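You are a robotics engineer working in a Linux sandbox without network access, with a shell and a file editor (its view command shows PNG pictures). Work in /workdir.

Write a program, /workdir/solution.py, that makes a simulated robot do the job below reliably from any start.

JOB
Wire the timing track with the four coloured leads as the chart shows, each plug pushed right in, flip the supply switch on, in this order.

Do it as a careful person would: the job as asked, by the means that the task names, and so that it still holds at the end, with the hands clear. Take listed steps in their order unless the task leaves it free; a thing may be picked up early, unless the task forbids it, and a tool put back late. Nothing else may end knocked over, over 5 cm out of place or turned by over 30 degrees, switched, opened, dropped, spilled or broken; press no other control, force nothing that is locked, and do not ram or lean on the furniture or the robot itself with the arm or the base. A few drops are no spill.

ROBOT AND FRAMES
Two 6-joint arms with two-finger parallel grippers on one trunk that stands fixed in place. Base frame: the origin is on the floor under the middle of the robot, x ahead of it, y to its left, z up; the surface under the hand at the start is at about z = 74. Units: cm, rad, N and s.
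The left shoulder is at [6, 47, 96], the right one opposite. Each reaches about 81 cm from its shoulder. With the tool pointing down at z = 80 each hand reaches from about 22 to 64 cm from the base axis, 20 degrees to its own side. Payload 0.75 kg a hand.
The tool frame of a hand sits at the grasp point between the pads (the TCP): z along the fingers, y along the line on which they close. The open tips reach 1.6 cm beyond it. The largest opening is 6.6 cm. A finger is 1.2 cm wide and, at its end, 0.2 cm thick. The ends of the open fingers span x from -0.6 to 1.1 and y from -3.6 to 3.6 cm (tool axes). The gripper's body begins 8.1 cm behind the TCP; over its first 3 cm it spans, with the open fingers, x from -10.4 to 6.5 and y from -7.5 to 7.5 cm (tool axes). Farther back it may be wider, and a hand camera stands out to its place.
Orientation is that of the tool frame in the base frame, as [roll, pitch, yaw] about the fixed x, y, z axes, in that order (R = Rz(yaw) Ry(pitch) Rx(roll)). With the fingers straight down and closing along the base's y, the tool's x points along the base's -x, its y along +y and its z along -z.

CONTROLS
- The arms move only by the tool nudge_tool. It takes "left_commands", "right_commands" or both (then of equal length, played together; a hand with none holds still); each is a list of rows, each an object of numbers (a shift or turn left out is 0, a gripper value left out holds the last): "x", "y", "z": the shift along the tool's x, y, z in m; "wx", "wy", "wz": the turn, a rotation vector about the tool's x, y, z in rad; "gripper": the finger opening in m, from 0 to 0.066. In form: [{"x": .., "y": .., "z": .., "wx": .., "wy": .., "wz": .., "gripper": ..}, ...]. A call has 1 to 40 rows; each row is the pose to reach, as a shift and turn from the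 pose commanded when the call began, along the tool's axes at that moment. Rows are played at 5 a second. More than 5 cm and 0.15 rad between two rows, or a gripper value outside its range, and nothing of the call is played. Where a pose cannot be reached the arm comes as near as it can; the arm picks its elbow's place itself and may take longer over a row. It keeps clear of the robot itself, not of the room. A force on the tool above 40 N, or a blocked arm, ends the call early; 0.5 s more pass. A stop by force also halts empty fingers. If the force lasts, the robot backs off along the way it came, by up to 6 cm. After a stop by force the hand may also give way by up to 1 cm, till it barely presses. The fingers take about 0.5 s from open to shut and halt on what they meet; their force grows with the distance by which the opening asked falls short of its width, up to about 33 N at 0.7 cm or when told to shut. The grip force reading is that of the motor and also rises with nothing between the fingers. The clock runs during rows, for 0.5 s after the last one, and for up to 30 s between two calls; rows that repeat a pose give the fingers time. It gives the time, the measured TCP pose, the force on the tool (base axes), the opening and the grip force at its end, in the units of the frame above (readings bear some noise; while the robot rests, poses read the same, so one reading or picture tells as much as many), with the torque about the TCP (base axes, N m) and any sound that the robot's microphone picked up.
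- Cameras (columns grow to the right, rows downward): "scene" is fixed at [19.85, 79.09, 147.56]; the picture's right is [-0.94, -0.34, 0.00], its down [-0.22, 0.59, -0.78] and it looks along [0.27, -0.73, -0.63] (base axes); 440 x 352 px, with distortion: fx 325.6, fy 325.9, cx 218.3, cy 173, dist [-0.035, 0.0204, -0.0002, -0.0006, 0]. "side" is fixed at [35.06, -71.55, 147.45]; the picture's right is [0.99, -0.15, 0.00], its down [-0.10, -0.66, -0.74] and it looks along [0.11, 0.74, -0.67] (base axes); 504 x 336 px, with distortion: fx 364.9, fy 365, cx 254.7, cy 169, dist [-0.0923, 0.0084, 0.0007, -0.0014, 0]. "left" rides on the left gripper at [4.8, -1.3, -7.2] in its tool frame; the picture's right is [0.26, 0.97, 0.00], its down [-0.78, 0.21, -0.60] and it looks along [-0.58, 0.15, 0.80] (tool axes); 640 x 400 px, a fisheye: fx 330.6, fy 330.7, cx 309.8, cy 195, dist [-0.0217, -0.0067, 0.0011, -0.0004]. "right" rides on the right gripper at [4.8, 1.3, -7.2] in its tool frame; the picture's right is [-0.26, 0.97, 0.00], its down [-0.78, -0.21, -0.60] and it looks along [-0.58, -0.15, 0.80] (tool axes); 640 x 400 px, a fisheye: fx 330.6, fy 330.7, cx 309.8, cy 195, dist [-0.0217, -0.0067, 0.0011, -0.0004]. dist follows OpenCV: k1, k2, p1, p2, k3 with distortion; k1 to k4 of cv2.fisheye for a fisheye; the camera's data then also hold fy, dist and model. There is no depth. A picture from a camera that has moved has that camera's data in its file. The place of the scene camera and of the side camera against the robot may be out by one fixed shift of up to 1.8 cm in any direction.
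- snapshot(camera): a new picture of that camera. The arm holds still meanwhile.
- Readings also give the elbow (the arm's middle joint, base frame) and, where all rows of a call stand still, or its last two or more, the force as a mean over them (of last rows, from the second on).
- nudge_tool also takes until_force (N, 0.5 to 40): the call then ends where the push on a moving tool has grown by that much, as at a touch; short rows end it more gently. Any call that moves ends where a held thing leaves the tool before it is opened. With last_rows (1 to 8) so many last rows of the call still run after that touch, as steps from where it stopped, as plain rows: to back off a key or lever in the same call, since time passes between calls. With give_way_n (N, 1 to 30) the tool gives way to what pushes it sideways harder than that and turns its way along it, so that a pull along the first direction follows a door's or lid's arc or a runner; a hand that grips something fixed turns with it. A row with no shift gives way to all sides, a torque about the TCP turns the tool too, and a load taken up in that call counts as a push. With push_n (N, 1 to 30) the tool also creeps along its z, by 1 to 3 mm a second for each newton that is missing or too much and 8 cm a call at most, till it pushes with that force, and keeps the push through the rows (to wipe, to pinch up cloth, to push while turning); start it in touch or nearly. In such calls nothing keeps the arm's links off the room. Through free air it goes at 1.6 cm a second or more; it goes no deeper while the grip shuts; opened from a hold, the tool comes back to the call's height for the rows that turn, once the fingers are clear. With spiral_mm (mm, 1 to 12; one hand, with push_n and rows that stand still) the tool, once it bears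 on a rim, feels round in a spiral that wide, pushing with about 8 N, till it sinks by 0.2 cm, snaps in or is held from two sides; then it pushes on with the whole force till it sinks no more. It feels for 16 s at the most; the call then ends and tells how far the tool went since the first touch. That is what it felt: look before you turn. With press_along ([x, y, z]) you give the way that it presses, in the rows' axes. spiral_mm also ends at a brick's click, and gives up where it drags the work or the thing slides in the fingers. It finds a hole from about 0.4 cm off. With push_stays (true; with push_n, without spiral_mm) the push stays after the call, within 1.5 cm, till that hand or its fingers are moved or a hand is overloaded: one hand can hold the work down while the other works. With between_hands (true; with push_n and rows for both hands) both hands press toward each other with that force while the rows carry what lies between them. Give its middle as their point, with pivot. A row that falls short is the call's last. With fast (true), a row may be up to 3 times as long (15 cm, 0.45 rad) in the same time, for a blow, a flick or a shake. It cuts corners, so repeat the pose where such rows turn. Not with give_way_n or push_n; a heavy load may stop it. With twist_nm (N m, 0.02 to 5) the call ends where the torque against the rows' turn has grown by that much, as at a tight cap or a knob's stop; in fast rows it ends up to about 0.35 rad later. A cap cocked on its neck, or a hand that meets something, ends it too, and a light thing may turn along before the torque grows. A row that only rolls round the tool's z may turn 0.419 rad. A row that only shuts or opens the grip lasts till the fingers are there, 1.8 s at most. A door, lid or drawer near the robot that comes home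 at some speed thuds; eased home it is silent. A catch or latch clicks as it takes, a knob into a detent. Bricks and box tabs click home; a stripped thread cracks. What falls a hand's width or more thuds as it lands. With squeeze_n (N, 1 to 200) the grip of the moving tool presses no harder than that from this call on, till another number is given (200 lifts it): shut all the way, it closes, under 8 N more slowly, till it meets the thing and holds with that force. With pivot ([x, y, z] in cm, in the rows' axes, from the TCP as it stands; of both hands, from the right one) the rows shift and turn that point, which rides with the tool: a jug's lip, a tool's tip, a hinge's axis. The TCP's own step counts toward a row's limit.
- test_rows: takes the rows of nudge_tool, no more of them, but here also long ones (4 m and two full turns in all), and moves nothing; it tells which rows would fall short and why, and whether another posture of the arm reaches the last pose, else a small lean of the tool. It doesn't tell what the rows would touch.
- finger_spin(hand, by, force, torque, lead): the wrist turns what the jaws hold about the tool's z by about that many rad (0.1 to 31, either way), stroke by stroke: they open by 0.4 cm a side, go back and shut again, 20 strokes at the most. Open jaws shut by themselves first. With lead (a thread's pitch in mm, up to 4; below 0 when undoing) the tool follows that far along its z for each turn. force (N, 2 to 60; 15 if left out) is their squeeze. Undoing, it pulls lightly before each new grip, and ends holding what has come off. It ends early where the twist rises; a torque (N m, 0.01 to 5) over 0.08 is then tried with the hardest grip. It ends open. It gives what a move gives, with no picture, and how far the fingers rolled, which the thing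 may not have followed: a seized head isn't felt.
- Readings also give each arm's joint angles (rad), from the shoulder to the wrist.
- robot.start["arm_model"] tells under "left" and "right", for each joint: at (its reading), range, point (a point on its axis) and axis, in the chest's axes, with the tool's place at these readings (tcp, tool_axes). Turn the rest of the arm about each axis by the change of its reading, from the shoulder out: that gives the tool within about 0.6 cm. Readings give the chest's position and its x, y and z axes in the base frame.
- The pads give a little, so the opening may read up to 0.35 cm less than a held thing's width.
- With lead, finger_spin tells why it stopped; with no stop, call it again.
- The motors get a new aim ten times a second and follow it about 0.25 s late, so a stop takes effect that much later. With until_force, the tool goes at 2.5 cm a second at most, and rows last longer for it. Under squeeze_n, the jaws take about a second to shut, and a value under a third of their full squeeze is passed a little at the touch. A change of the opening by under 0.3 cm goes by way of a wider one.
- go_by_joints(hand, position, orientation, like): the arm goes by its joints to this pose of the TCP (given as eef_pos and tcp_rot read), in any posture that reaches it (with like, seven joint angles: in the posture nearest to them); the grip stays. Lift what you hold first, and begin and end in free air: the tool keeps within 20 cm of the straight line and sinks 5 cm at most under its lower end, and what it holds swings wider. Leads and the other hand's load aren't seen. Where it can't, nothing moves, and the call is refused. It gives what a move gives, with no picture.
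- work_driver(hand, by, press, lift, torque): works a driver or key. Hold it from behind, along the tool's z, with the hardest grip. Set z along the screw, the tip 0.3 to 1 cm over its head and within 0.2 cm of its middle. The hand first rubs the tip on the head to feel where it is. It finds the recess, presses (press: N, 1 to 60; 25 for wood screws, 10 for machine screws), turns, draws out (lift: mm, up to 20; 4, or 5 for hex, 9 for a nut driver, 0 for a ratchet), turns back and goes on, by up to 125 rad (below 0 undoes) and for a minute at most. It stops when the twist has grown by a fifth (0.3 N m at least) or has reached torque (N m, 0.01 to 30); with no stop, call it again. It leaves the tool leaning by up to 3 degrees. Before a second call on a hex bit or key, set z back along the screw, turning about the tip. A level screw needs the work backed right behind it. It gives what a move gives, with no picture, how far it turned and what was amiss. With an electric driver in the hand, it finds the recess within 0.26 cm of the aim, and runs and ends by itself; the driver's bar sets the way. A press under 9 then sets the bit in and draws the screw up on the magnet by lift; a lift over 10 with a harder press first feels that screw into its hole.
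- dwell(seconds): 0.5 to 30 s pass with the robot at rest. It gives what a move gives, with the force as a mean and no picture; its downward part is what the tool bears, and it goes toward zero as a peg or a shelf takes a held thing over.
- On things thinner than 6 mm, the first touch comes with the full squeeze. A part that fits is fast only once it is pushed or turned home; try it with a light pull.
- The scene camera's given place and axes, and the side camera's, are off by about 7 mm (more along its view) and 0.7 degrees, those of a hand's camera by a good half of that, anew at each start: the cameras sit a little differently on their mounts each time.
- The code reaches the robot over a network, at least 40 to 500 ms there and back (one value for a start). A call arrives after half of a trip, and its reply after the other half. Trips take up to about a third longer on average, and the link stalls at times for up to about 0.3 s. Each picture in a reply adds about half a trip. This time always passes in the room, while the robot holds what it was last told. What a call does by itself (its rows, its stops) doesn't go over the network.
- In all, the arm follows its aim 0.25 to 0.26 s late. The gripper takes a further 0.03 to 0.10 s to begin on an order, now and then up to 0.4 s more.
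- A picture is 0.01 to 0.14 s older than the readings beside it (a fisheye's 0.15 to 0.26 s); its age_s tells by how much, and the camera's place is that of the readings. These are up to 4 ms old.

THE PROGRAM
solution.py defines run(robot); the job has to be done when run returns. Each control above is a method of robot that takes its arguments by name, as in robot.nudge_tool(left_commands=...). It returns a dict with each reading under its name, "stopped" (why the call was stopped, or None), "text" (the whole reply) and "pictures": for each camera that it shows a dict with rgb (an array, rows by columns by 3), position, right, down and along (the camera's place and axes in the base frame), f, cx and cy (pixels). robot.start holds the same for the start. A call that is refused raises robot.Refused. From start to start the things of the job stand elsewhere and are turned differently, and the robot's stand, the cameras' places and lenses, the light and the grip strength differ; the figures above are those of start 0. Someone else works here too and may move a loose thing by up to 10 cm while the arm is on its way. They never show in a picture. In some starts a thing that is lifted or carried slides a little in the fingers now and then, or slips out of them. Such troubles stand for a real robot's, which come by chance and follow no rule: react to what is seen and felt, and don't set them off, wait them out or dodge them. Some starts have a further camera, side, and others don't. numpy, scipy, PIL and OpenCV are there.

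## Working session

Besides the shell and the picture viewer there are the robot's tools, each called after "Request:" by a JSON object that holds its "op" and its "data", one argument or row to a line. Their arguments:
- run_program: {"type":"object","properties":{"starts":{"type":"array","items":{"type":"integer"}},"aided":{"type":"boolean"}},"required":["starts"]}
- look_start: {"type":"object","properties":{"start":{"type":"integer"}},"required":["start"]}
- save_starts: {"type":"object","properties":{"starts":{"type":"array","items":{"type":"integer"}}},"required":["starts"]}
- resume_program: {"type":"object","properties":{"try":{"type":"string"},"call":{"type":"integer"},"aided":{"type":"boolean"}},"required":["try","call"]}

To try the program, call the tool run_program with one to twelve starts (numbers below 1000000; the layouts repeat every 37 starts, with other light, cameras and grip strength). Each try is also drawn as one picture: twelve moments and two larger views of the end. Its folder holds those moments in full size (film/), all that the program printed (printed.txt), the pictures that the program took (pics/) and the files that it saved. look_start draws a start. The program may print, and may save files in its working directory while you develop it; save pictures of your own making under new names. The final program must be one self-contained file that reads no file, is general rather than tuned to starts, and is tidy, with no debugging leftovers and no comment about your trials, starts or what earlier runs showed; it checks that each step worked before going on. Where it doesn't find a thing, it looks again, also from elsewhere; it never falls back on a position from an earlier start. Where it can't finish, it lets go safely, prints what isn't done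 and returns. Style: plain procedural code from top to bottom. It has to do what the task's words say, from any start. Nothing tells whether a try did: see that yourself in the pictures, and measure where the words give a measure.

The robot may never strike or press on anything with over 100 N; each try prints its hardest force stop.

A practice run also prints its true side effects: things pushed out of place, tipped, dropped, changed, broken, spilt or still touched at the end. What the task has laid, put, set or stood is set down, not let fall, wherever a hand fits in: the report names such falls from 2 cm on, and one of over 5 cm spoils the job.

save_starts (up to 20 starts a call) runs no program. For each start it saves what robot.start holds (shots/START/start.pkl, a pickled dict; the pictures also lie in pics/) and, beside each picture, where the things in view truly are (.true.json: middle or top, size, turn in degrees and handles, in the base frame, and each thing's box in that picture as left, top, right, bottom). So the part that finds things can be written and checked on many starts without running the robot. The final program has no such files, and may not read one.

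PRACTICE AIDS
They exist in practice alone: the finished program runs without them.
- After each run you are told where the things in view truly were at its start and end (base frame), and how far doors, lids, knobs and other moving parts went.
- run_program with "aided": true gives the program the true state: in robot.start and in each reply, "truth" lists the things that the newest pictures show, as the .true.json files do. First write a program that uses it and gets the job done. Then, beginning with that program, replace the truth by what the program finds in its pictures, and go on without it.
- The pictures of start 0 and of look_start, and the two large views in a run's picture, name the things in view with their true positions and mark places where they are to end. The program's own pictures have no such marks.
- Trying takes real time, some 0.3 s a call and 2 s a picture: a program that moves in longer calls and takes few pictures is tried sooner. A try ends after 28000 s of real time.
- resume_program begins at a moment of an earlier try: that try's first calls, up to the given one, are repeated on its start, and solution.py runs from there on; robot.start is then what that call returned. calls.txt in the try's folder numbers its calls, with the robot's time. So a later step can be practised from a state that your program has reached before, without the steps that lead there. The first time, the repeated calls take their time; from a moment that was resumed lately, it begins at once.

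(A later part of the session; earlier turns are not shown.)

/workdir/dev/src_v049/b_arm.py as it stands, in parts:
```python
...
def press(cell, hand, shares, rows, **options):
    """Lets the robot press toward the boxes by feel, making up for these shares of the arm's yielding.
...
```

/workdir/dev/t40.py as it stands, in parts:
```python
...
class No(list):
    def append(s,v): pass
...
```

View /workdir/view/s830.png

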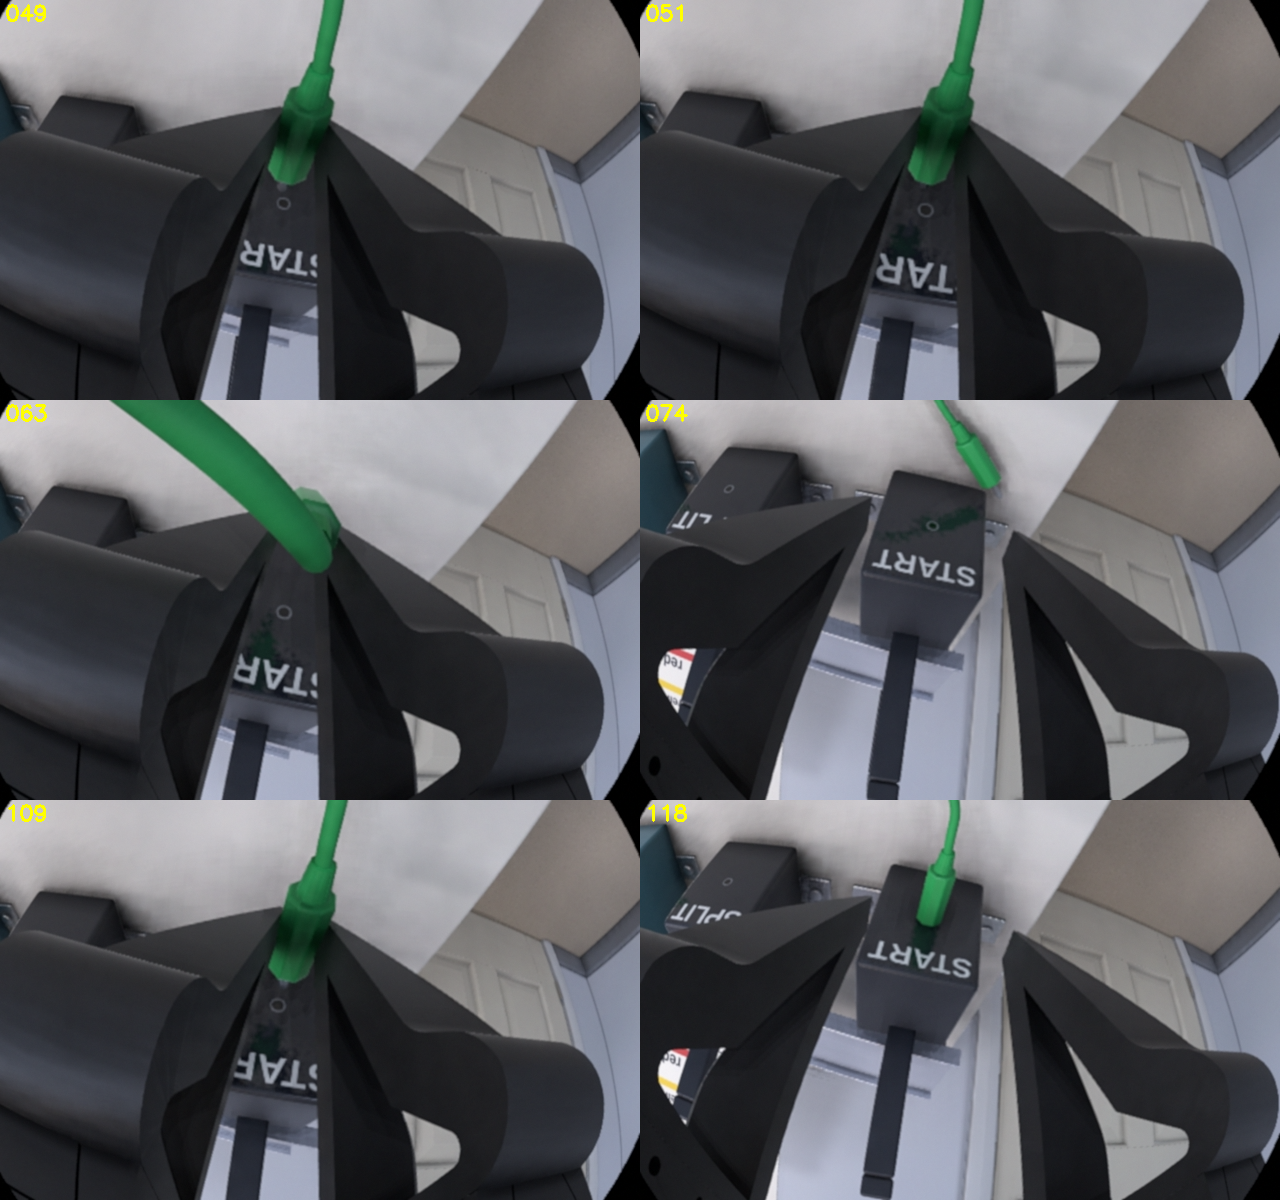

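```bash
cd /workdir; cmp solution.py dev/final_v049.py && cat > solution.py <<'E'
def run(robot):
    print(robot.start.get("stopped"), '|', robot.start["text"][:700])
E
grep -n go_by runs/050_start830/calls.txt | awk '{printf "%s ", $1}'
```

```text
1:1 2:2 23:23 47:47 52:52 93:93 105:105 128:128 147:147 163:163 220:220 232:232 258:258 281:281 287:287 295:295 343:343 376:376 388:388 414:414 439:439 449:449 467:467 
```

Request:
{"op": "resume_program", "data": {
  "try": "050_start830",
  "call": 46
}}

```text
start 830: the program ran to its end; ended at 100 s after 0 calls; force stops 1, the hardest at 40 N; side effects: green lead a is still touched; picture: runs/051_start830/film.png
truly, at the start (base frame, cm): yellow lead middle [25.1, 6.4, 74.2]; yellow plug middle [24.2, 31.6, 74.6], turned 2.0 degrees; yellow plug middle [26.1, -18.8, 74.6], turned 2.0 degrees; black lead middle [31.1, 15.1, 74.2]; black plug middle [35.4, 39.7, 74.6], turned -10.0 degrees; black plug middle [26.9, -9.6, 74.6], turned -10.0 degrees; red lead middle [38.1, -3.0, 74.2]; red plug middle [36.3, 22.2, 74.6], turned 4.0 degrees; red plug middle [39.9, -28.1, 74.6], turned 4.0 degrees; green lead middle [44.8, 14.2, 74.2]; green plug middle [47.5, 39.3, 74.6], turned -6.0 degrees; green plug middle [42.1, -10.9, 74.6], turned -6.0 degrees; supply switch middle [54.1, -13.0, 81.5], turned to -12.0 degrees (shut -12.0, open 12.0)
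truly, at the end (base frame, cm): yellow lead middle [25.1, 6.4, 74.2]; yellow plug middle [24.2, 31.6, 74.6], turned 2.0 degrees; yellow plug middle [26.1, -18.8, 74.6], turned 2.0 degrees; black lead middle [31.1, 15.1, 74.2]; black plug middle [35.4, 39.7, 74.6], turned -10.0 degrees; black plug middle [26.9, -9.6, 74.6], turned -10.0 degrees; red lead middle [38.1, -2.9, 74.3]; red plug middle [36.4, 22.3, 74.7], turned 4.0 degrees; red plug middle [39.9, -28.1, 74.6], turned 4.0 degrees; green lead middle [42.2, 19.6, 78.2]; green plug middle [50.0, 37.5, 80.0], turned -152.0 degrees; green plug middle [41.4, -4.5, 74.7], turned -2.0 degrees; supply switch middle [54.1, -13.0, 81.5], turned to -12.0 degrees (shut -12.0, open 12.0); playmat middle [53.5, -43.3, 76.0], its own corners [[46.8, -34.4, 74.5], [45.1, -51.7, 74.5], [57.9, -49.3, 74.5], [58.8, -34.4, 74.5]], 27% lying open; mat tray middle [53.5, -43.5, 75.7], turned -90.0 degrees
truly, parts that move: supply switch turns from -12 (shut) to 12 (open) degrees: -12 at the start, -12 to -12 on the way, -12 at the end
stopped in row 3 (left hand): the force on the tool passed its limit at 40 N (the readings are from after the stop); the commanded pose is now the measured one | t: 100.3
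left_eef_pos: [50.63, 36.87, 81.39]
left_tcp_rot: [3.134, 0.34, 2.998]
left_contact_force: [-0.5, 1.3, 0.0]
left_mean force: [-23.06, 5.42, 1.17]
left_wrist_torque: [0.0, 0.09, -0.03]
left_gripper_width: 1.1
left_finger_force: 33.0
left_joint angles: [0.241, 0.415, 0.0, 1.923, -0.087, 0.466, 0.169]
left_elbow: [23.18, 42.75, 121.05]
right_eef_pos: [36.55, -33.1, 104.53]
right_tcp_rot: [3.067, 0.012, -2.875]
right_contact_force: [-0.1, 1.2, -0.3]
right_mean force: [0.1, 0.08, 0.16]
right_wrist_torque: [0.01, 0.0, -0.02]
right_gripper_width: 6.62
right_finger_force: 0.1
right_joint angles: [0.384, -0.091, 0.0, 1.728, 0.073, 1.485, 0.11]
right_elbow: [8.83, -45.83, 126.56]
left joints
```

```bash
cd /workdir; cp dev/final_v049.py solution.py; grep -n "def try_socket" -A18 src/f_work.py; grep -n "def press" -A14 src/b_arm.py | grep '#D'; ls -d runs/04[0-6]_* | sed 's/_start.*//' | uniq -c; grep -h "^.*press\|try_socket\|pushed" runs/046_start777/printed.txt | head -12 | cut -c1-260
```

```text
244:def try_socket(cell, hand, socket):
245-    """Feels lightly for the socket with the pin and, once it has entered, pushes on. Tells whether it snapped in."""
246-    length = PINS[hand.load.colour][0]
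247-    log = [pin_place(cell, hand, socket)]  #D
248-    snapped = "snap" in press(cell, hand, [1, 0.5, 0.5], 8, push_n=5)
249-    log.append(pin_place(cell, hand, socket))  #D
250-    for force in (12, 16):
251-        depth, *aside = pin_place(cell, hand, socket)
252-        if not snapped and 0.2 * length < depth < length + 0.1 and norm(aside) < 0.2 + 0.1 * depth:
253-            snapped = "snap" in press(cell, hand, [1, 0.45, 0.3], 3, push_n=force, spiral_mm=1)
254-    realign(cell, hand)
255-    say('RESULT', socket, hand.name, *log, pin_place(cell, hand, socket), snapped)  #D
256-    return snapped
257-
258-
259-def next_aim(failures):
260-    """How far aside of where it's seen a socket most likely is, if the pin didn't enter at these places."""
261-    places = np.mgrid[0:1, -0.4:0.41:0.05, -0.4:0.41:0.05].reshape(3, -1).T
262-    odds = np.exp(-(norm(places, axis=1) / 0.21) ** 2)
269-    trace_move(cell, hand, reply, rows, options)  #D
270-    say('PRESS', options['push_n'], 'tilt', np.arcsin(true_tool(cell, hand)[0, 2]), 'room', distance_to_obstacles(carry(true_tool(cell, hand), hand_points(1.1))).min(), reply[hand.name + '_wrist_torque'], reply.get(hand.name + '_mean force'))  #D
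     12 runs/040
      1 runs/041
     12 runs/042
      1 runs/043
     12 runs/044
     12 runs/045
     12 runs/046
```

```bash
cd /workdir; cat > dev/t41.py <<'E'
import glob,re,collections
rows=[]
for f in sorted(glob.glob('/workdir/runs/03[4-9]_*/printed.txt')+glob.glob('/workdir/runs/04[0-6]_*/printed.txt')):
    seq=[]
    for l in open(f):
        if 'PRESS' in l:
            m=re.search(r'PRESS (\S+)',l); seq.append((l.split()[0:2],m.group(1)))
            if m.group(1) in('5','5.0'): seq=seq[-1:]
        if 'RESULT' in l:
            rows.append((f.split('/')[3],seq,l.strip())); seq=[]
c=collections.Counter((tuple(s[1] for s in r[1]),r[2].endswith('True')) for r in rows)
print(c)
for r in rows:
    if len(r[1])==3 or (len(r[1])==2 and not r[2].endswith('True')): print(r[0],[s[0] for s in r[1]],r[2][:170])
E
python3 dev/t41.py | cut -c1-260
```

```text
Counter()
```

```bash
cd /workdir; ls runs/046_start777; cat dev/tr; grep -n "def say" -A8 dev/tail.py
```

```text
calls.txt
film
film.png
log.pkl
pics
printed.txt
solution.py
trace.txt
#!/bin/bash
# tr RUNPREFIX from to [grep]
awk -v a=$2 -v b=$3 '$1+0>=a && $1+0<=b' /workdir/runs/$1/trace.txt | grep -E "${4:-.}" | sed -E 's/ +/ /g; s/\[ /[/g; s/ \]/]/g' | cut -c1-190
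6:def say(*a):
7-    if DEV.out: print(f'{DEV.calls:3d}',*[('%.2f'%x if isinstance(x,(float,np.floating)) else x) for x in a],file=DEV.out,flush=True)
8-def trace_move(cell,hand,reply,n,options):
9-    DEV.cell=cell
10-    T=true_tool(cell,hand); e=step_between(forward(hand,getattr(hand,'target',hand.joints))[0],hand.read)
11-    extra=[l for l in reply['text'].split('\n') if l and ('out of reach' in l or not l.startswith(('left','right','t:','chest','stop')))]
12-    say('  mv',hand.name[0],n,'tip',carry(T,FINGER_TIP),'yaw %.0f'%np.degrees(facing(T)),'err',e[:3],'F',hand.force.round(0),'w',float(hand.width),options or '',(reply['stopped'] or '')[:110],extra or '')
13-def trace_view(view,hand):
14-    view.number=DEV.calls; view.marks=[]; view.fits=[]; view.who=hand.name
```

```bash
cd /workdir; cat > dev/t41.py <<'E'
import glob,re,collections,numpy as np
rows=[]
for f in sorted(glob.glob('/workdir/runs/03[4-9]_*/trace.txt')+glob.glob('/workdir/runs/04[0-6]_*/trace.txt')):
    seq=[]
    t={int(l.split()[0]):float(l.split()[1]) for l in open(f.replace('trace','calls')) if l[0].isdigit()}
    for l in open(f):
        if 'PRESS' in l:
            n=int(l.split()[0]); m=re.search(r'PRESS (\S+)',l); seq.append((round(t.get(n,0)-t.get(n-1,0),1),m.group(1)))
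            if m.group(1) in('5','5.0'): seq=seq[-1:]
        if 'RESULT' in l:
            rows.append((f.split('/')[3],seq,re.sub(' +',' ',l.strip()))); seq=[]
c=collections.Counter((tuple(s[1] for s in r[1]),r[2].endswith('True')) for r in rows)
print(c)
print('12N ok durations',np.percentile([r[1][1][0] for r in rows if len(r[1])==2 and r[2].endswith('True')],[0,10,50,90,97,99,100]))
for r in rows:
    if len(r[1])==3 or (len(r[1])==2 and not r[2].endswith('True')): print(r[0],[s[0] for s in r[1]],r[2][:170])
E
python3 dev/t41.py | cut -c1-200 | head -70
```

```text
Counter({((), True): 380, (('5', '12'), True): 191, ((), False): 16, (('5',), False): 7, (('5', '12', '16'), True): 2})
12N ok durations [ 2.8   3.6   4.6   6.8   8.78 10.12 11.4 ]
044_start769 [2.3, 5.5, 2.9] 42 RESULT FINISH right [-0.17 0. 0.02] [ 0.68 -0.06 0.05] [ 1.47 0.04 -0.21] True
044_start773 [2.2, 11.7, 6.9] 133 RESULT 1 left [-0.28 0. -0.06] [ 0.54 0.03 -0.02] [ 1.43 -0.13 -0.32] True
```

```bash
cd /workdir; grep -h "spiral_mm" runs/04[46]_*/trace.txt | sed -E 's/.*spiral_mm[^}]*\}//; s/[-0-9.]+/N/g' | sort | uniq -c | sort -rn | cut -c1-420 | head -12; grep -h "spiral_mm" runs/044_start769/trace.txt | head -2 | cut -c1-600;  grep -h "spiral_mm" runs/044_start773/trace.txt | awk '$1==131||$1==132' | cut -c1-600; cat > solution.py <<'E'
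def run(robot):
    print([l for l in robot.start["text"].split("\n") if not l.startswith(("right", "chest"))], list(robot.start))
E
```

```text
    124  stopped in row N (left hand): it sank and bears again, or is held from two sides; the commanded pose is now th ['the left tool went since the first touch: [N, N, N]', 'heard: snap']
     69  stopped in row N (right hand): it sank and bears again, or is held from two sides; the commanded pose is now t ['the right tool went since the first touch: [N, N, N]', 'heard: snap']
      1  stopped in row N (right hand): it sank and bears again, or is held from two sides; the commanded pose is now t ['the right tool went since the first touch: [N, N, N]']
      1  stopped in row N (left hand): it sank and bears again, or is held from two sides; the commanded pose is now th ['the left tool went since the first touch: [N, N, N]']
 40   mv r 3 tip [ -0.56 -14.55   4.12] yaw 2 err [ 1.59 -0.05  0.25] F [2. 1. 1.] w 1.11 {'push_n': 12, 'spiral_mm': 1} stopped in row 3 (right hand): it sank and bears again, or is held from two sides; the commanded pose is now t ['the right tool went since the first touch: [0.5, -0.02, 0.14]']
 41   mv r 3 tip [ -0.38 -14.53   3.95] yaw 2 err [1.85 0.   0.07] F [2. 2. 2.] w 1.11 {'push_n': 16, 'spiral_mm': 1} stopped in row 3 (right hand): it sank and bears again, or is held from two sides; the commanded pose is now t ['the right tool went since the first touch: [0.23, 0.04, -0.13]', 'heard: snap']
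131   mv l 3 tip [-1.85 28.28  4.34] yaw -3 err [1.59 0.16 0.18] F [-1.  2. -1.] w 1.12 {'push_n': 12, 'spiral_mm': 1} stopped in row 3 (left hand): it sank and bears again, or is held from two sides; the commanded pose is now th ['the left tool went since the first touch: [0.47, 0.02, 0.18]']
132   mv l 3 tip [-1.58 28.24  4.24] yaw -5 err [1.99 0.18 0.05] F [1. 0. 0.] w 1.12 {'push_n': 16, 'spiral_mm': 1} stopped in row 3 (left hand): it sank and bears again, or is held from two sides; the commanded pose is now th ['the left tool went since the first touch: [0.34, -0.03, -0.07]', 'heard: snap']
```

Request:
{"op": "resume_program", "data": {
  "try": "050_start830",
  "call": 45
}}

```text
start 830: the program ran to its end; ended at 85 s after 0 calls; force stops 0; side effects: green lead a is still touched; picture: runs/052_start830/film.png
truly, at the start (base frame, cm): yellow lead middle [25.1, 6.4, 74.2]; yellow plug middle [24.2, 31.6, 74.6], turned 2.0 degrees; yellow plug middle [26.1, -18.8, 74.6], turned 2.0 degrees; black lead middle [31.1, 15.1, 74.2]; black plug middle [35.4, 39.7, 74.6], turned -10.0 degrees; black plug middle [26.9, -9.6, 74.6], turned -10.0 degrees; red lead middle [38.1, -3.0, 74.2]; red plug middle [36.3, 22.2, 74.6], turned 4.0 degrees; red plug middle [39.9, -28.1, 74.6], turned 4.0 degrees; green lead middle [44.8, 14.2, 74.2]; green plug middle [47.5, 39.3, 74.6], turned -6.0 degrees; green plug middle [42.1, -10.9, 74.6], turned -6.0 degrees; supply switch middle [54.1, -13.0, 81.5], turned to -12.0 degrees (shut -12.0, open 12.0)
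truly, at the end (base frame, cm): yellow lead middle [25.1, 6.4, 74.2]; yellow plug middle [24.2, 31.6, 74.6], turned 2.0 degrees; yellow plug middle [26.1, -18.8, 74.6], turned 2.0 degrees; black lead middle [31.1, 15.1, 74.2]; black plug middle [35.4, 39.7, 74.6], turned -10.0 degrees; black plug middle [26.9, -9.6, 74.6], turned -10.0 degrees; red lead middle [38.1, -2.9, 74.3]; red plug middle [36.4, 22.3, 74.7], turned 4.0 degrees; red plug middle [39.9, -28.1, 74.6], turned 4.0 degrees; green lead middle [39.6, 18.9, 75.2]; green plug middle [48.9, 37.7, 78.2], turned -101.0 degrees; green plug middle [41.6, -5.7, 74.7], turned 10.0 degrees; supply switch middle [54.1, -13.0, 81.5], turned to -12.0 degrees (shut -12.0, open 12.0); playmat middle [53.5, -43.3, 76.0], its own corners [[46.8, -34.4, 74.5], [45.1, -51.7, 74.5], [57.9, -49.3, 74.5], [58.8, -34.4, 74.5]], 27% lying open; mat tray middle [53.5, -43.5, 75.7], turned -90.0 degrees
truly, parts that move: supply switch turns from -12 (shut) to 12 (open) degrees: -12 at the start, -12 to -12 on the way, -12 at the end
['t: 84.5', 'left_eef_pos: [48.64, 36.79, 79.88]', 'left_tcp_rot: [3.049, 0.342, 2.981]', 'left_contact_force: [-22.4, 3.8, 6.3]', 'left_mean force: [-20.57, 4.28, 1.63]', 'left_wrist_torque: [0.42, 0.65, 0.3]', 'left_gripper_width: 1.11', 'left_finger_force: 33.0', 'left_joint angles: [0.298, 0.414, 0.0, 2.002, -0.344, 0.421, 0.445]', 'left_elbow: [22.88, 41.85, 121.05]', "left joints allow a turn about the tool's z of: [3.491, -2.618]", 'the left tool went since the first touch: [0.44, -0.06, 0.17]'] ['stopped', 'text', 't', 'left_eef_pos', 'left_tcp_rot', 'left_contact_force', 'left_mean force', 'left_wrist_torque', 'left_gripper_width', 'left_finger_force', 'left_joint angles', 'left_elbow',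 'right_eef_pos', 'right_tcp_rot', 'right_contact_force', 'right_mean force', 'right_wrist_torque', 'right_gripper_width', 'right_finger_force', 'right_joint angles', 'right_elbow', "left joints allow a turn about the tool's z of", 'the left tool went since the first touch', 'chest position', 'chest axes', 'pictures', 'arm_model']
```

```bash
cd /workdir; cp dev/final_v049.py solution.py
```

```text
(no output)
```

```bash
cd /workdir; grep -n "press(" src/*.py | cut -c1-150; sed -n 258,272p src/b_arm.py | cut -c1-130
```

```text
src/b_arm.py:260:def press(cell, hand, shares, rows, **options):
src/e_look.py:38:        with suppress(GiveUp):
src/e_read.py:54:        with suppress(GiveUp):
src/f_work.py:121:            with suppress(GiveUp):
src/f_work.py:123:    with suppress(GiveUp):
src/f_work.py:248:    snapped = "snap" in press(cell, hand, [1, 0.5, 0.5], 8, push_n=5)
src/f_work.py:253:            snapped = "snap" in press(cell, hand, [1, 0.45, 0.3], 3, push_n=force, spiral_mm=1)
src/f_work.py:314:    press(cell, hand, [1, 0.45, 0.3], 8, push_n=10)
src/h_switch.py:28:        with suppress(GiveUp):
src/h_switch.py:49:        with suppress(GiveUp):


def press(cell, hand, shares, rows, **options):
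    """Lets the robot press toward the boxes by feel, making up for these shares of the arm's yielding.

    The hand must be realigned afterwards. Gives what was heard.
    """
    way = yielding(cell, hand) * shares
    along = (true_tool(cell, hand)[:3, :3].T @ way / norm(way)).tolist()
    reply = cell.robot.nudge_tool(**{hand.name + "_commands": [{}] * rows}, press_along=along, **options)
    take_readings(cell, reply)
    trace_move(cell, hand, reply, rows, options)  #D
    say('PRESS', options['push_n'], 'tilt', np.arcsin(true_tool(cell, hand)[0, 2]), 'room', distance_to_obstacles(carry(true_tool(
    return str(reply.get("heard"))
```

```bash
cd /workdir/src; python3 - <<'E'
def sub(f,a,b):
    s=open(f).read(); assert s.count(a)==1,(f,a); open(f,'w').write(s.replace(a,b))
sub('b_arm.py','The hand must be realigned afterwards. Gives what was heard.','The hand must be realigned afterwards. Tells whether a plug snapped home, and whether a spiral found a hole.')
sub('b_arm.py','    return str(reply.get("heard"))\n','    return "snap" in str(reply.get("heard")), "sank" in str(reply["stopped"])\n')
sub('f_work.py','    snapped = "snap" in press(cell, hand, [1, 0.5, 0.5], 8, push_n=5)\n','    snapped, _ = press(cell, hand, [1, 0.5, 0.5], 8, push_n=5)\n')
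sub('f_work.py','''            snapped = "snap" in press(cell, hand, [1, 0.45, 0.3], 3, push_n=force, spiral_mm=1)
''','''            snapped, found = press(cell, hand, [1, 0.45, 0.3], 3, push_n=force, spiral_mm=1)
            if not found:
                break
''')
E
cd ..; dev/build.sh; python3 dev/names.py; awk 'length>120 && !/#D$/' src/*.py; dev/build.sh final; diff solution.py dev/final_v049.py; (cd dev; python3 dry.py 2>&1 | tail -1 | cut -c1-80)
```

```text
unused []
458c458
<     The hand must be realigned afterwards. Tells whether a plug snapped home, and whether a spiral found a hole.
---
>     The hand must be realigned afterwards. Gives what was heard.
464c464
<     return "snap" in str(reply.get("heard")), "sank" in str(reply["stopped"])
---
>     return str(reply.get("heard"))
1448c1448
<     snapped, _ = press(cell, hand, [1, 0.5, 0.5], 8, push_n=5)
---
>     snapped = "snap" in press(cell, hand, [1, 0.5, 0.5], 8, push_n=5)
1452,1454c1452
<             snapped, found = press(cell, hand, [1, 0.45, 0.3], 3, push_n=force, spiral_mm=1)
<             if not found:
<                 break
---
>             snapped = "snap" in press(cell, hand, [1, 0.45, 0.3], 3, push_n=force, spiral_mm=1)
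Stopped, as the boxes aren't to be seen. Not done: plug a lead into START, plug 
```

Request:
{"op": "run_program", "data": {
  "starts": [830,814,815,816,817,818,819,820,821,822,823,824]
}}

```text
start 830: the program ran to its end; ended at 733 s after 462 calls; force stops 0; side effects: none; picture: runs/053_start830/film.png
truly, at the start (base frame, cm): yellow lead middle [25.1, 6.4, 74.2]; yellow plug middle [24.2, 31.6, 74.6], turned 2.0 degrees; yellow plug middle [26.1, -18.8, 74.6], turned 2.0 degrees; black lead middle [31.1, 15.1, 74.2]; black plug middle [35.4, 39.7, 74.6], turned -10.0 degrees; black plug middle [26.9, -9.6, 74.6], turned -10.0 degrees; red lead middle [38.1, -3.0, 74.2]; red plug middle [36.3, 22.2, 74.6], turned 4.0 degrees; red plug middle [39.9, -28.1, 74.6], turned 4.0 degrees; green lead middle [44.8, 14.2, 74.2]; green plug middle [47.5, 39.3, 74.6], turned -6.0 degrees; green plug middle [42.1, -10.9, 74.6], turned -6.0 degrees; supply switch middle [54.1, -13.0, 81.5], turned to -12.0 degrees (shut -12.0, open 12.0)
truly, at the end (base frame, cm): yellow lead middle [36.9, 16.8, 75.8]; yellow plug middle [50.2, 26.5, 78.0], turned -90.0 degrees; yellow plug middle [48.7, 5.6, 78.0], turned 89.0 degrees; black lead middle [35.8, -7.2, 75.8]; black plug middle [48.5, 0.9, 78.1], turned -95.0 degrees; black plug middle [48.4, -13.0, 78.0], turned 89.0 degrees; red lead middle [41.2, -9.0, 75.7]; red plug middle [48.7, 10.4, 78.0], turned -87.0 degrees; red plug middle [50.2, -27.5, 78.0], turned 90.0 degrees; green lead middle [40.7, 21.2, 75.8]; green plug middle [50.1, 38.0, 78.0], turned -88.0 degrees; green plug middle [48.6, 15.2, 78.0], turned 91.0 degrees; supply switch middle [53.9, -13.0, 81.5], turned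 to 12.0 degrees (shut -12.0, open 12.0); playmat middle [53.5, -43.3, 76.0], its own corners [[46.8, -34.4, 74.5], [45.1, -51.7, 74.5], [57.9, -49.3, 74.5], [58.8, -34.4, 74.5]], 27% lying open; mat tray middle [53.5, -43.5, 75.7], turned -90.0 degrees
truly, parts that move: supply switch turns from -12 (shut) to 12 (open) degrees: -12 at the start, -12 to 12 on the way, 12 at the end

start 814: the program ran to its end; ended at 567 s after 365 calls; force stops 0; side effects: none; picture: runs/053_start814/film.png
truly, at the start (base frame, cm): yellow lead middle [30.1, -3.3, 74.2]; yellow plug middle [29.0, 21.9, 74.6], turned 3.0 degrees; yellow plug middle [31.3, -28.5, 74.6], turned 3.0 degrees; black lead middle [34.3, 14.4, 74.2]; black plug middle [32.6, 39.4, 74.6], turned 4.0 degrees; black plug middle [36.1, -10.6, 74.6], turned 4.0 degrees; red lead middle [48.9, 1.6, 74.2]; red plug middle [48.8, 26.9, 74.6], turned 0.0 degrees; red plug middle [49.0, -23.6, 74.6], turned 0.0 degrees; green lead middle [43.0, 11.1, 74.2]; green plug middle [39.8, 36.2, 74.6], turned 7.0 degrees; green plug middle [46.2, -13.9, 74.6], turned 7.0 degrees; supply switch middle [59.1, -13.0, 81.5], turned to -12.0 degrees (shut -12.0, open 12.0)
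truly, at the end (base frame, cm): yellow lead middle [41.9, 16.7, 75.8]; yellow plug middle [55.2, 26.5, 78.0], turned -90.0 degrees; yellow plug middle [53.7, 5.6, 78.0], turned 89.0 degrees; black lead middle [40.7, -6.0, 76.0]; black plug middle [53.5, 0.9, 78.0], turned -93.0 degrees; black plug middle [53.5, -13.0, 78.0], turned 90.0 degrees; red lead middle [46.1, -9.0, 75.8]; red plug middle [53.7, 10.4, 78.0], turned -90.0 degrees; red plug middle [55.2, -27.5, 78.0], turned 90.0 degrees; green lead middle [42.1, 26.9, 75.8]; green plug middle [55.2, 38.0, 78.0], turned -92.0 degrees; green plug middle [53.7, 15.2, 78.0], turned 90.0 degrees; supply switch middle [58.9, -13.0, 81.5], turned to 12.0 degrees (shut -12.0, open 12.0); playmat middle [58.5, -43.3, 76.0], its own corners [[51.8, -34.4, 74.5], [50.1, -51.7, 74.5], [62.9, -49.3, 74.5], [63.8, -34.4, 74.5]], 27% lying open; mat tray middle [58.5, -43.5, 75.7], turned -90.0 degrees
truly, parts that move: supply switch turns from -12 (shut) to 12 (open) degrees: -12 at the start, -12 to 12 on the way, 12 at the end

start 815: the program ran to its end; ended at 632 s after 389 calls; force stops 0; side effects: none; picture: runs/053_start815/film.png
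truly, at the start (base frame, cm): yellow lead middle [26.1, -4.7, 74.2]; yellow plug middle [27.1, 20.5, 74.6], turned -2.0 degrees; yellow plug middle [25.1, -29.9, 74.6], turned -2.0 degrees; black lead middle [31.6, 13.7, 74.2]; black plug middle [34.4, 38.6, 74.6], turned -6.0 degrees; black plug middle [28.8, -11.2, 74.6], turned -6.0 degrees; red lead middle [36.6, -4.7, 74.2]; red plug middle [36.0, 20.5, 74.6], turned 1.0 degrees; red plug middle [37.2, -29.9, 74.6], turned 1.0 degrees; green lead middle [41.6, 12.4, 74.2]; green plug middle [40.8, 37.6, 74.6], turned 2.0 degrees; green plug middle [42.4, -12.9, 74.6], turned 2.0 degrees; supply switch middle [54.1, -13.0, 81.5], turned to -12.0 degrees (shut -12.0, open 12.0)
truly, at the end (base frame, cm): yellow lead middle [37.0, 17.0, 75.8]; yellow plug middle [50.2, 26.5, 78.0], turned -90.0 degrees; yellow plug middle [48.7, 5.6, 78.0], turned 90.0 degrees; black lead middle [35.6, -6.2, 75.9]; black plug middle [48.4, 0.9, 78.0], turned -93.0 degrees; black plug middle [48.5, -13.0, 78.0], turned 89.0 degrees; red lead middle [41.2, -8.9, 75.7]; red plug middle [48.7, 10.4, 78.0], turned -90.0 degrees; red plug middle [50.2, -27.5, 78.0], turned 90.0 degrees; green lead middle [37.2, 26.6, 75.7]; green plug middle [50.2, 38.0, 78.0], turned -90.0 degrees; green plug middle [48.7, 15.2, 78.0], turned -87.0 degrees; supply switch middle [53.9, -13.0, 81.5], turned to 12.0 degrees (shut -12.0, open 12.0); playmat middle [53.5, -43.3, 76.0], its own corners [[46.8, -34.4, 74.5], [45.1, -51.7, 74.5], [57.9, -49.3, 74.5], [58.8, -34.4, 74.5]], 27% lying open; mat tray middle [53.5, -43.5, 75.7], turned -90.0 degrees
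truly, parts that move: supply switch turns from -12 (shut) to 12 (open) degrees: -12 at the start, -12 to 12 on the way, 12 at the end

start 816: the program ran to its end; ended at 565 s after 377 calls; force stops 0; side effects: none; picture: runs/053_start816/film.png
truly, at the start (base frame, cm): yellow lead middle [21.4, 6.4, 74.2]; yellow plug middle [21.5, 31.6, 74.6], turned 0.0 degrees; yellow plug middle [21.3, -18.9, 74.6], turned 0.0 degrees; black lead middle [28.1, 15.3, 74.2]; black plug middle [27.8, 40.4, 74.6], turned 1.0 degrees; black plug middle [28.5, -9.7, 74.6], turned 1.0 degrees; red lead middle [34.5, -5.1, 74.2]; red plug middle [33.1, 20.1, 74.6], turned 3.0 degrees; red plug middle [35.9, -30.4, 74.6], turned 3.0 degrees; green lead middle [45.2, 7.5, 74.2]; green plug middle [46.1, 32.7, 74.6], turned -2.0 degrees; green plug middle [44.3, -17.7, 74.6], turned -2.0 degrees; supply switch middle [54.1, -13.0, 81.5], turned to -12.0 degrees (shut -12.0, open 12.0)
truly, at the end (base frame, cm): yellow lead middle [36.9, 16.8, 75.9]; yellow plug middle [50.2, 26.5, 78.0], turned -90.0 degrees; yellow plug middle [48.7, 5.6, 78.0], turned 89.0 degrees; black lead middle [35.7, -6.2, 76.0]; black plug middle [48.5, 0.9, 78.1], turned -94.0 degrees; black plug middle [48.5, -13.0, 78.0], turned 88.0 degrees; red lead middle [41.2, -8.9, 75.8]; red plug middle [48.7, 10.4, 78.0], turned -91.0 degrees; red plug middle [50.2, -27.5, 78.0], turned 90.0 degrees; green lead middle [37.1, 26.9, 75.8]; green plug middle [50.2, 38.0, 78.0], turned -90.0 degrees; green plug middle [48.7, 15.2, 78.0], turned 89.0 degrees; supply switch middle [53.9, -13.0, 81.5], turned to 12.0 degrees (shut -12.0, open 12.0); playmat middle [53.5, -43.3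, 76.0], its own corners [[46.8, -34.4, 74.5], [45.1, -51.7, 74.5], [57.9, -49.3, 74.5], [58.8, -34.4, 74.5]], 27% lying open; mat tray middle [53.5, -43.5, 75.7], turned -90.0 degrees
truly, parts that move: supply switch turns from -12 (shut) to 12 (open) degrees: -12 at the start, -12 to 12 on the way, 12 at the end

start 817: the program ran to its end; ended at 626 s after 378 calls; force stops 0; side effects: none; picture: runs/053_start817/film.png
truly, at the start (base frame, cm): yellow lead middle [24.3, -5.5, 74.2]; yellow plug middle [27.1, 19.6, 74.6], turned -13.0 degrees; yellow plug middle [22.1, -30.7, 74.6], turned -6.0 degrees; black lead middle [27.8, 4.4, 74.2]; black plug middle [28.4, 29.4, 74.6], turned -2.0 degrees; black plug middle [26.9, -20.6, 74.6], turned -2.0 degrees; red lead middle [40.4, -2.8, 74.4]; red plug middle [42.7, 22.3, 74.8], turned -48.0 degrees; red plug middle [38.7, -28.0, 74.6], turned -3.0 degrees; green lead middle [44.3, 5.9, 74.2]; green plug middle [39.2, 30.5, 74.6], turned 13.0 degrees; green plug middle [48.0, -18.8, 74.6], turned 10.0 degrees; supply switch middle [54.1, -13.0, 81.5], turned to -12.0 degrees (shut -12.0, open 12.0)
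truly, at the end (base frame, cm): yellow lead middle [37.4, 18.9, 75.9]; yellow plug middle [50.2, 26.5, 78.0], turned -90.0 degrees; yellow plug middle [48.7, 5.6, 78.0], turned 88.0 degrees; black lead middle [35.7, -6.0, 76.0]; black plug middle [48.5, 0.8, 78.0], turned -94.0 degrees; black plug middle [48.5, -13.0, 78.1], turned 86.0 degrees; red lead middle [41.1, -8.7, 75.8]; red plug middle [48.7, 10.4, 78.0], turned -90.0 degrees; red plug middle [50.2, -27.5, 78.0], turned 90.0 degrees; green lead middle [37.4, 24.9, 75.9]; green plug middle [50.1, 38.0, 78.0], turned -89.0 degrees; green plug middle [48.7, 15.2, 78.0], turned 90.0 degrees; supply switch middle [53.9, -13.0, 81.5], turned to 12.0 degrees (shut -12.0, open 12.0); playmat middle [53.5, -43.3, 76.0], its own corners [[46.8, -34.4, 74.5], [45.1, -51.7, 74.5], [57.9, -49.3, 74.5], [58.8, -34.4, 74.5]], 27% lying open; mat tray middle [53.5, -43.5, 75.7], turned -90.0 degrees
truly, parts that move: supply switch turns from -12 (shut) to 12 (open) degrees: -12 at the start, -12 to 12 on the way, 12 at the end

start 818: the program ran to its end; ended at 639 s after 384 calls; force stops 0; side effects: none; picture: runs/053_start818/film.png
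truly, at the start (base frame, cm): yellow lead middle [28.3, 4.9, 74.2]; yellow plug middle [30.8, 30.1, 74.6], turned -6.0 degrees; yellow plug middle [25.8, -20.2, 74.6], turned -6.0 degrees; black lead middle [34.9, 13.1, 74.2]; black plug middle [35.8, 38.1, 74.6], turned -2.0 degrees; black plug middle [33.9, -11.9, 74.6], turned -2.0 degrees; red lead middle [44.5, 11.1, 74.2]; red plug middle [48.4, 36.0, 74.6], turned -9.0 degrees; red plug middle [40.6, -13.9, 74.6], turned -9.0 degrees; green lead middle [49.2, 13.5, 74.2]; green plug middle [53.1, 38.4, 74.6], turned -9.0 degrees; green plug middle [45.3, -11.5, 74.6], turned -9.0 degrees; supply switch middle [59.1, -8.0, 81.5], turned to -12.0 degrees (shut -12.0, open 12.0)
truly, at the end (base frame, cm): yellow lead middle [41.9, 21.8, 75.8]; yellow plug middle [55.2, 31.5, 78.0], turned -91.0 degrees; yellow plug middle [53.7, 10.6, 78.0], turned 88.0 degrees; black lead middle [40.6, -1.3, 76.0]; black plug middle [53.5, 5.9, 78.0], turned -93.0 degrees; black plug middle [53.5, -8.0, 78.0], turned 87.0 degrees; red lead middle [46.1, -3.8, 75.7]; red plug middle [53.7, 15.4, 78.0], turned -91.0 degrees; red plug middle [55.2, -22.5, 78.0], turned 90.0 degrees; green lead middle [42.1, 32.0, 75.8]; green plug middle [55.2, 43.0, 78.0], turned -90.0 degrees; green plug middle [53.7, 20.2, 78.0], turned 89.0 degrees; supply switch middle [58.9, -8.0, 81.5], turned to 12.0 degrees (shut -12.0, open 12.0); playmat middle [58.5, -38.3, 76.0], its own corners [[51.8, -29.4, 74.5], [50.1, -46.7, 74.5], [62.9, -44.3, 74.5], [63.8, -29.4, 74.5]], 27% lying open; mat tray middle [58.5, -38.5, 75.7], turned -90.0 degrees
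truly, parts that move: supply switch turns from -12 (shut) to 12 (open) degrees: -12 at the start, -12 to 12 on the way, 12 at the end

start 819: the program ran to its end; ended at 529 s after 315 calls; force stops 0; side effects: none; picture: runs/053_start819/film.png
truly, at the start (base frame, cm): yellow lead middle [21.9, -5.8, 74.2]; yellow plug middle [24.1, 18.9, 74.6], turned -15.0 degrees; yellow plug middle [21.2, -30.7, 74.6], turned -7.0 degrees; black lead middle [27.5, 6.3, 74.2]; black plug middle [27.4, 31.0, 74.6], turned 0.0 degrees; black plug middle [25.9, -18.3, 74.6], turned -12.0 degrees; red lead middle [36.1, -1.8, 74.2]; red plug middle [36.2, 23.4, 74.6], turned 0.0 degrees; red plug middle [35.9, -27.1, 74.6], turned 0.0 degrees; green lead middle [42.7, 2.0, 74.2]; green plug middle [42.0, 27.2, 74.6], turned 2.0 degrees; green plug middle [43.5, -23.3, 74.6], turned 2.0 degrees; supply switch middle [54.1, -13.0, 81.5], turned to -12.0 degrees (shut -12.0, open 12.0)
truly, at the end (base frame, cm): yellow lead middle [37.4, 18.8, 75.9]; yellow plug middle [50.2, 26.5, 78.0], turned -90.0 degrees; yellow plug middle [48.7, 5.6, 78.0], turned 88.0 degrees; black lead middle [35.7, -6.3, 76.0]; black plug middle [48.5, 0.8, 78.0], turned -91.0 degrees; black plug middle [48.5, -13.0, 78.0], turned 88.0 degrees; red lead middle [41.2, -8.9, 75.8]; red plug middle [48.7, 10.4, 78.0], turned -90.0 degrees; red plug middle [50.2, -27.5, 78.0], turned 90.0 degrees; green lead middle [37.4, 24.9, 75.9]; green plug middle [50.2, 38.0, 78.0], turned -90.0 degrees; green plug middle [48.7, 15.2, 78.0], turned 90.0 degrees; supply switch middle [53.9, -13.0, 81.5], turned to 12.0 degrees (shut -12.0, open 12.0); playmat middle [53.5, -43.3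, 76.0], its own corners [[46.8, -34.4, 74.5], [45.1, -51.7, 74.5], [57.9, -49.3, 74.5], [58.8, -34.4, 74.5]], 27% lying open; mat tray middle [53.5, -43.5, 75.7], turned -90.0 degrees
truly, parts that move: supply switch turns from -12 (shut) to 12 (open) degrees: -12 at the start, -12 to 12 on the way, 12 at the end

start 820: the program ran to its end; ended at 682 s after 419 calls; force stops 0; side effects: none; picture: runs/053_start820/film.png
truly, at the start (base frame, cm): yellow lead middle [30.7, -14.8, 74.2]; yellow plug middle [27.0, 10.2, 74.6], turned 8.0 degrees; yellow plug middle [34.4, -39.8, 74.6], turned 8.0 degrees; black lead middle [34.6, 5.1, 74.2]; black plug middle [33.7, 30.1, 74.6], turned 2.0 degrees; black plug middle [35.5, -19.9, 74.6], turned 2.0 degrees; red lead middle [40.2, -3.6, 74.2]; red plug middle [44.9, 21.2, 74.6], turned -11.0 degrees; red plug middle [35.5, -28.5, 74.6], turned -11.0 degrees; green lead middle [47.2, -13.9, 74.2]; green plug middle [46.4, 11.4, 74.6], turned -2.0 degrees; green plug middle [49.7, -39.0, 74.6], turned 7.0 degrees; supply switch middle [54.1, -23.0, 81.5], turned to -12.0 degrees (shut -12.0, open 12.0); playmat middle [53.5, -53.3, 76.0], its own corners [[46.8, -44.4, 74.5], [45.1, -61.7, 74.5], [57.9, -59.3, 74.5], [58.8, -44.4, 74.5]], 27% lying open; mat tray middle [53.5, -53.5, 75.7], turned -90.0 degrees
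truly, at the end (base frame, cm): yellow lead middle [37.0, 6.5, 75.8]; yellow plug middle [50.2, 16.5, 78.0], turned -90.0 degrees; yellow plug middle [48.7, -4.4, 78.0], turned 91.0 degrees; black lead middle [35.7, -16.1, 75.8]; black plug middle [48.5, -9.3, 78.0], turned -91.0 degrees; black plug middle [48.5, -23.0, 78.0], turned 88.0 degrees; red lead middle [41.0, -18.9, 75.7]; red plug middle [48.7, 0.3, 78.0], turned -85.0 degrees; red plug middle [50.2, -37.5, 78.0], turned 90.0 degrees; green lead middle [37.2, 16.6, 75.6]; green plug middle [50.2, 28.0, 78.0], turned -88.0 degrees; green plug middle [48.7, 5.2, 78.0], turned -94.0 degrees; supply switch middle [53.9, -23.0, 81.5], turned to 12.0 degrees (shut -12.0, open 12.0); playmat middle [53.5, -53.3, 76.0], its own corners [[46.8, -44.4, 74.5], [45.1, -61.7, 74.5], [57.9, -59.3, 74.5], [58.8, -44.4, 74.5]], 27% lying open; mat tray middle [53.5, -53.5, 75.7], turned -90.0 degrees
truly, parts that move: supply switch turns from -12 (shut) to 12 (open) degrees: -12 at the start, -12 to 12 on the way, 12 at the end

start 821: the program ran to its end; ended at 782 s after 437 calls; force stops 0; side effects: none; picture: runs/053_start821/film.png
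truly, at the start (base frame, cm): yellow lead middle [29.6, 15.0, 74.3]; yellow plug middle [34.0, 39.9, 74.6], turned -12.0 degrees; yellow plug middle [24.4, -9.7, 74.6], turned -22.0 degrees; black lead middle [25.6, -1.1, 74.2]; black plug middle [22.4, 23.3, 74.6], turned 2.0 degrees; black plug middle [28.9, -25.5, 74.6], turned 2.0 degrees; red lead middle [40.0, -2.1, 74.2]; red plug middle [44.4, 22.7, 74.6], turned -9.0 degrees; red plug middle [35.7, -27.0, 74.6], turned -10.0 degrees; green lead middle [38.7, 5.6, 74.9]; green plug middle [34.3, 30.4, 74.6], turned 10.0 degrees; green plug middle [43.8, -19.1, 74.6], turned -166.0 degrees; supply switch middle [54.1, -13.0, 81.5], turned to -12.0 degrees (shut -12.0, open 12.0); playmat middle [53.5, -43.3, 76.0], its own corners [[46.8, -34.4, 74.5], [45.1, -51.7, 74.5], [57.9, -49.3, 74.5], [58.8, -34.4, 74.5]], 27% lying open
truly, at the end (base frame, cm): yellow lead middle [37.0, 16.7, 75.8]; yellow plug middle [50.2, 26.5, 78.0], turned -90.0 degrees; yellow plug middle [48.7, 5.6, 78.0], turned 89.0 degrees; black lead middle [35.7, -6.5, 75.8]; black plug middle [48.5, 0.9, 78.0], turned -91.0 degrees; black plug middle [48.5, -13.1, 78.0], turned 94.0 degrees; red lead middle [41.1, -8.8, 75.7]; red plug middle [48.7, 10.4, 78.0], turned -88.0 degrees; red plug middle [50.2, -27.5, 78.0], turned 88.0 degrees; green lead middle [37.1, 26.9, 75.7]; green plug middle [50.2, 38.0, 78.0], turned -90.0 degrees; green plug middle [48.7, 15.2, 78.0], turned 89.0 degrees; supply switch middle [53.9, -13.0, 81.5], turned to 12.0 degrees (shut -12.0, open 12.0); playmat middle [53.5, -43.3, 76.0], its own corners [[46.8, -34.4, 74.5], [45.1, -51.7, 74.5], [57.9, -49.3, 74.5], [58.8, -34.4, 74.5]], 27%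 lying open; mat tray middle [53.5, -43.5, 75.7], turned -90.0 degrees
truly, parts that move: supply switch turns from -12 (shut) to 12 (open) degrees: -12 at the start, -12 to 12 on the way, 12 at the end

start 822: the program ran to its end; ended at 506 s after 338 calls; force stops 0; side effects: none; picture: runs/053_start822/film.png
truly, at the start (base frame, cm): yellow lead middle [21.6, -1.7, 74.2]; yellow plug middle [21.7, 23.5, 74.6], turned 0.0 degrees; yellow plug middle [21.5, -27.0, 74.6], turned 0.0 degrees; black lead middle [26.7, -3.4, 74.2]; black plug middle [27.1, 21.6, 74.6], turned -1.0 degrees; black plug middle [26.3, -28.5, 74.6], turned -1.0 degrees; red lead middle [45.5, -8.8, 74.2]; red plug middle [45.2, 16.4, 74.6], turned 1.0 degrees; red plug middle [45.7, -34.1, 74.6], turned 1.0 degrees; green lead middle [35.7, 3.9, 74.2]; green plug middle [32.6, 29.0, 74.6], turned 7.0 degrees; green plug middle [38.9, -21.1, 74.6], turned 7.0 degrees; supply switch middle [54.1, -18.0, 81.5], turned to -12.0 degrees (shut -12.0, open 12.0)
truly, at the end (base frame, cm): yellow lead middle [36.8, 11.7, 76.0]; yellow plug middle [50.2, 21.5, 78.0], turned -90.0 degrees; yellow plug middle [48.7, 0.6, 78.0], turned -89.0 degrees; black lead middle [35.6, -11.4, 76.0]; black plug middle [48.5, -4.2, 78.0], turned -91.0 degrees; black plug middle [48.5, -18.0, 78.1], turned 87.0 degrees; red lead middle [41.2, -13.9, 75.7]; red plug middle [48.7, 5.4, 78.0], turned -90.0 degrees; red plug middle [50.2, -32.5, 78.0], turned 90.0 degrees; green lead middle [37.1, 22.0, 75.8]; green plug middle [50.2, 33.0, 78.0], turned -91.0 degrees; green plug middle [48.7, 10.2, 78.0], turned 89.0 degrees; supply switch middle [53.9, -18.0, 81.5],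 turned to 12.0 degrees (shut -12.0, open 12.0); playmat middle [53.5, -48.3, 76.0], its own corners [[46.8, -39.4, 74.5], [45.1, -56.7, 74.5], [57.9, -54.3, 74.5], [58.8, -39.4, 74.5]], 27% lying open; mat tray middle [53.5, -48.5, 75.7], turned -90.0 degrees
truly, parts that move: supply switch turns from -12 (shut) to 12 (open) degrees: -12 at the start, -12 to 12 on the way, 12 at the end

start 823: the program ran to its end; ended at 597 s after 348 calls; force stops 0; side effects: none; picture: runs/053_start823/film.png
truly, at the start (base frame, cm): yellow lead middle [29.2, -0.2, 74.2]; yellow plug middle [27.9, 25.1, 74.6], turned 3.0 degrees; yellow plug middle [30.6, -25.4, 74.6], turned 3.0 degrees; black lead middle [32.2, 11.5, 74.2]; black plug middle [28.2, 36.2, 74.6], turned 9.0 degrees; black plug middle [36.2, -13.2, 74.6], turned 9.0 degrees; red lead middle [41.3, -1.1, 74.2]; red plug middle [39.9, 24.1, 74.6], turned 3.0 degrees; red plug middle [42.6, -26.3, 74.6], turned 3.0 degrees; green lead middle [51.3, 12.1, 74.2]; green plug middle [54.0, 37.2, 74.6], turned -6.0 degrees; green plug middle [48.6, -13.0, 74.6], turned -6.0 degrees; supply switch middle [59.1, -13.0, 81.5], turned to -12.0 degrees (shut -12.0, open 12.0)
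truly, at the end (base frame, cm): yellow lead middle [42.4, 18.7, 75.9]; yellow plug middle [55.2, 26.5, 78.0], turned -91.0 degrees; yellow plug middle [53.7, 5.7, 78.0], turned 88.0 degrees; black lead middle [40.7, -6.3, 75.8]; black plug middle [53.5, 0.9, 78.0], turned -93.0 degrees; black plug middle [53.5, -13.0, 77.9], turned 98.0 degrees; red lead middle [46.1, -9.0, 75.8]; red plug middle [53.7, 10.4, 78.0], turned -90.0 degrees; red plug middle [55.1, -27.5, 78.0], turned 90.0 degrees; green lead middle [42.4, 24.9, 75.9]; green plug middle [55.2, 38.0, 78.0], turned -89.0 degrees; green plug middle [53.7, 15.2, 78.0], turned 90.0 degrees; supply switch middle [58.9, -13.0, 81.5], turned to 12.0 degrees (shut -12.0, open 12.0); playmat middle [58.5, -43.3, 76.0], its own corners [[51.8, -34.4, 74.5], [50.1, -51.7, 74.5], [62.9, -49.3, 74.5], [63.8, -34.4, 74.5]], 27% lying open; mat tray middle [58.5, -43.5, 75.7], turned -90.0 degrees
truly, parts that move: supply switch turns from -12 (shut) to 12 (open) degrees: -12 at the start, -12 to 12 on the way, 12 at the end

start 824: the program ran to its end; ended at 570 s after 367 calls; force stops 0; side effects: none; picture: runs/053_start824/film.png
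truly, at the start (base frame, cm): yellow lead middle [29.0, 4.7, 74.2]; yellow plug middle [28.6, 29.9, 74.6], turned 1.0 degrees; yellow plug middle [29.5, -20.6, 74.6], turned 1.0 degrees; black lead middle [36.4, 14.5, 74.3]; black plug middle [30.9, 38.9, 74.6], turned 11.0 degrees; black plug middle [41.1, -10.1, 74.6], turned 12.0 degrees; red lead middle [36.8, 2.9, 74.2]; red plug middle [39.7, 28.0, 74.6], turned -6.0 degrees; red plug middle [33.9, -22.2, 74.6], turned -7.0 degrees; green lead middle [49.2, 13.0, 74.2]; green plug middle [53.0, 38.0, 74.6], turned -9.0 degrees; green plug middle [45.4, -12.0, 74.6], turned -9.0 degrees; supply switch middle [59.1, -13.0, 81.5], turned to -12.0 degrees (shut -12.0, open 12.0)
truly, at the end (base frame, cm): yellow lead middle [42.4, 18.8, 75.8]; yellow plug middle [55.2, 26.5, 78.0], turned -90.0 degrees; yellow plug middle [53.7, 5.6, 78.0], turned 89.0 degrees; black lead middle [40.6, -5.5, 75.9]; black plug middle [53.5, 0.9, 78.0], turned -92.0 degrees; black plug middle [53.5, -13.0, 78.0], turned 90.0 degrees; red lead middle [47.2, -9.6, 75.7]; red plug middle [53.7, 10.4, 78.0], turned -90.0 degrees; red plug middle [55.2, -27.5, 78.0], turned 90.0 degrees; green lead middle [42.4, 24.9, 75.9]; green plug middle [55.2, 38.0, 78.0], turned -90.0 degrees; green plug middle [53.7, 15.2, 78.0], turned 90.0 degrees; supply switch middle [58.9, -13.0, 81.5], turned to 12.0 degrees (shut -12.0, open 12.0); playmat middle [58.5, -43.3, 76.0], its own corners [[51.8, -34.4, 74.5], [50.1, -51.7, 74.5], [62.9, -49.3, 74.5], [63.8, -34.4, 74.5]], 27% lying open; mat tray middle [58.5, -43.5, 75.7], turned -90.0 degrees
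truly, parts that move: supply switch turns from -12 (shut) to 12 (open) degrees: -12 at the start, -12 to 12 on the way, 12 at the end
```

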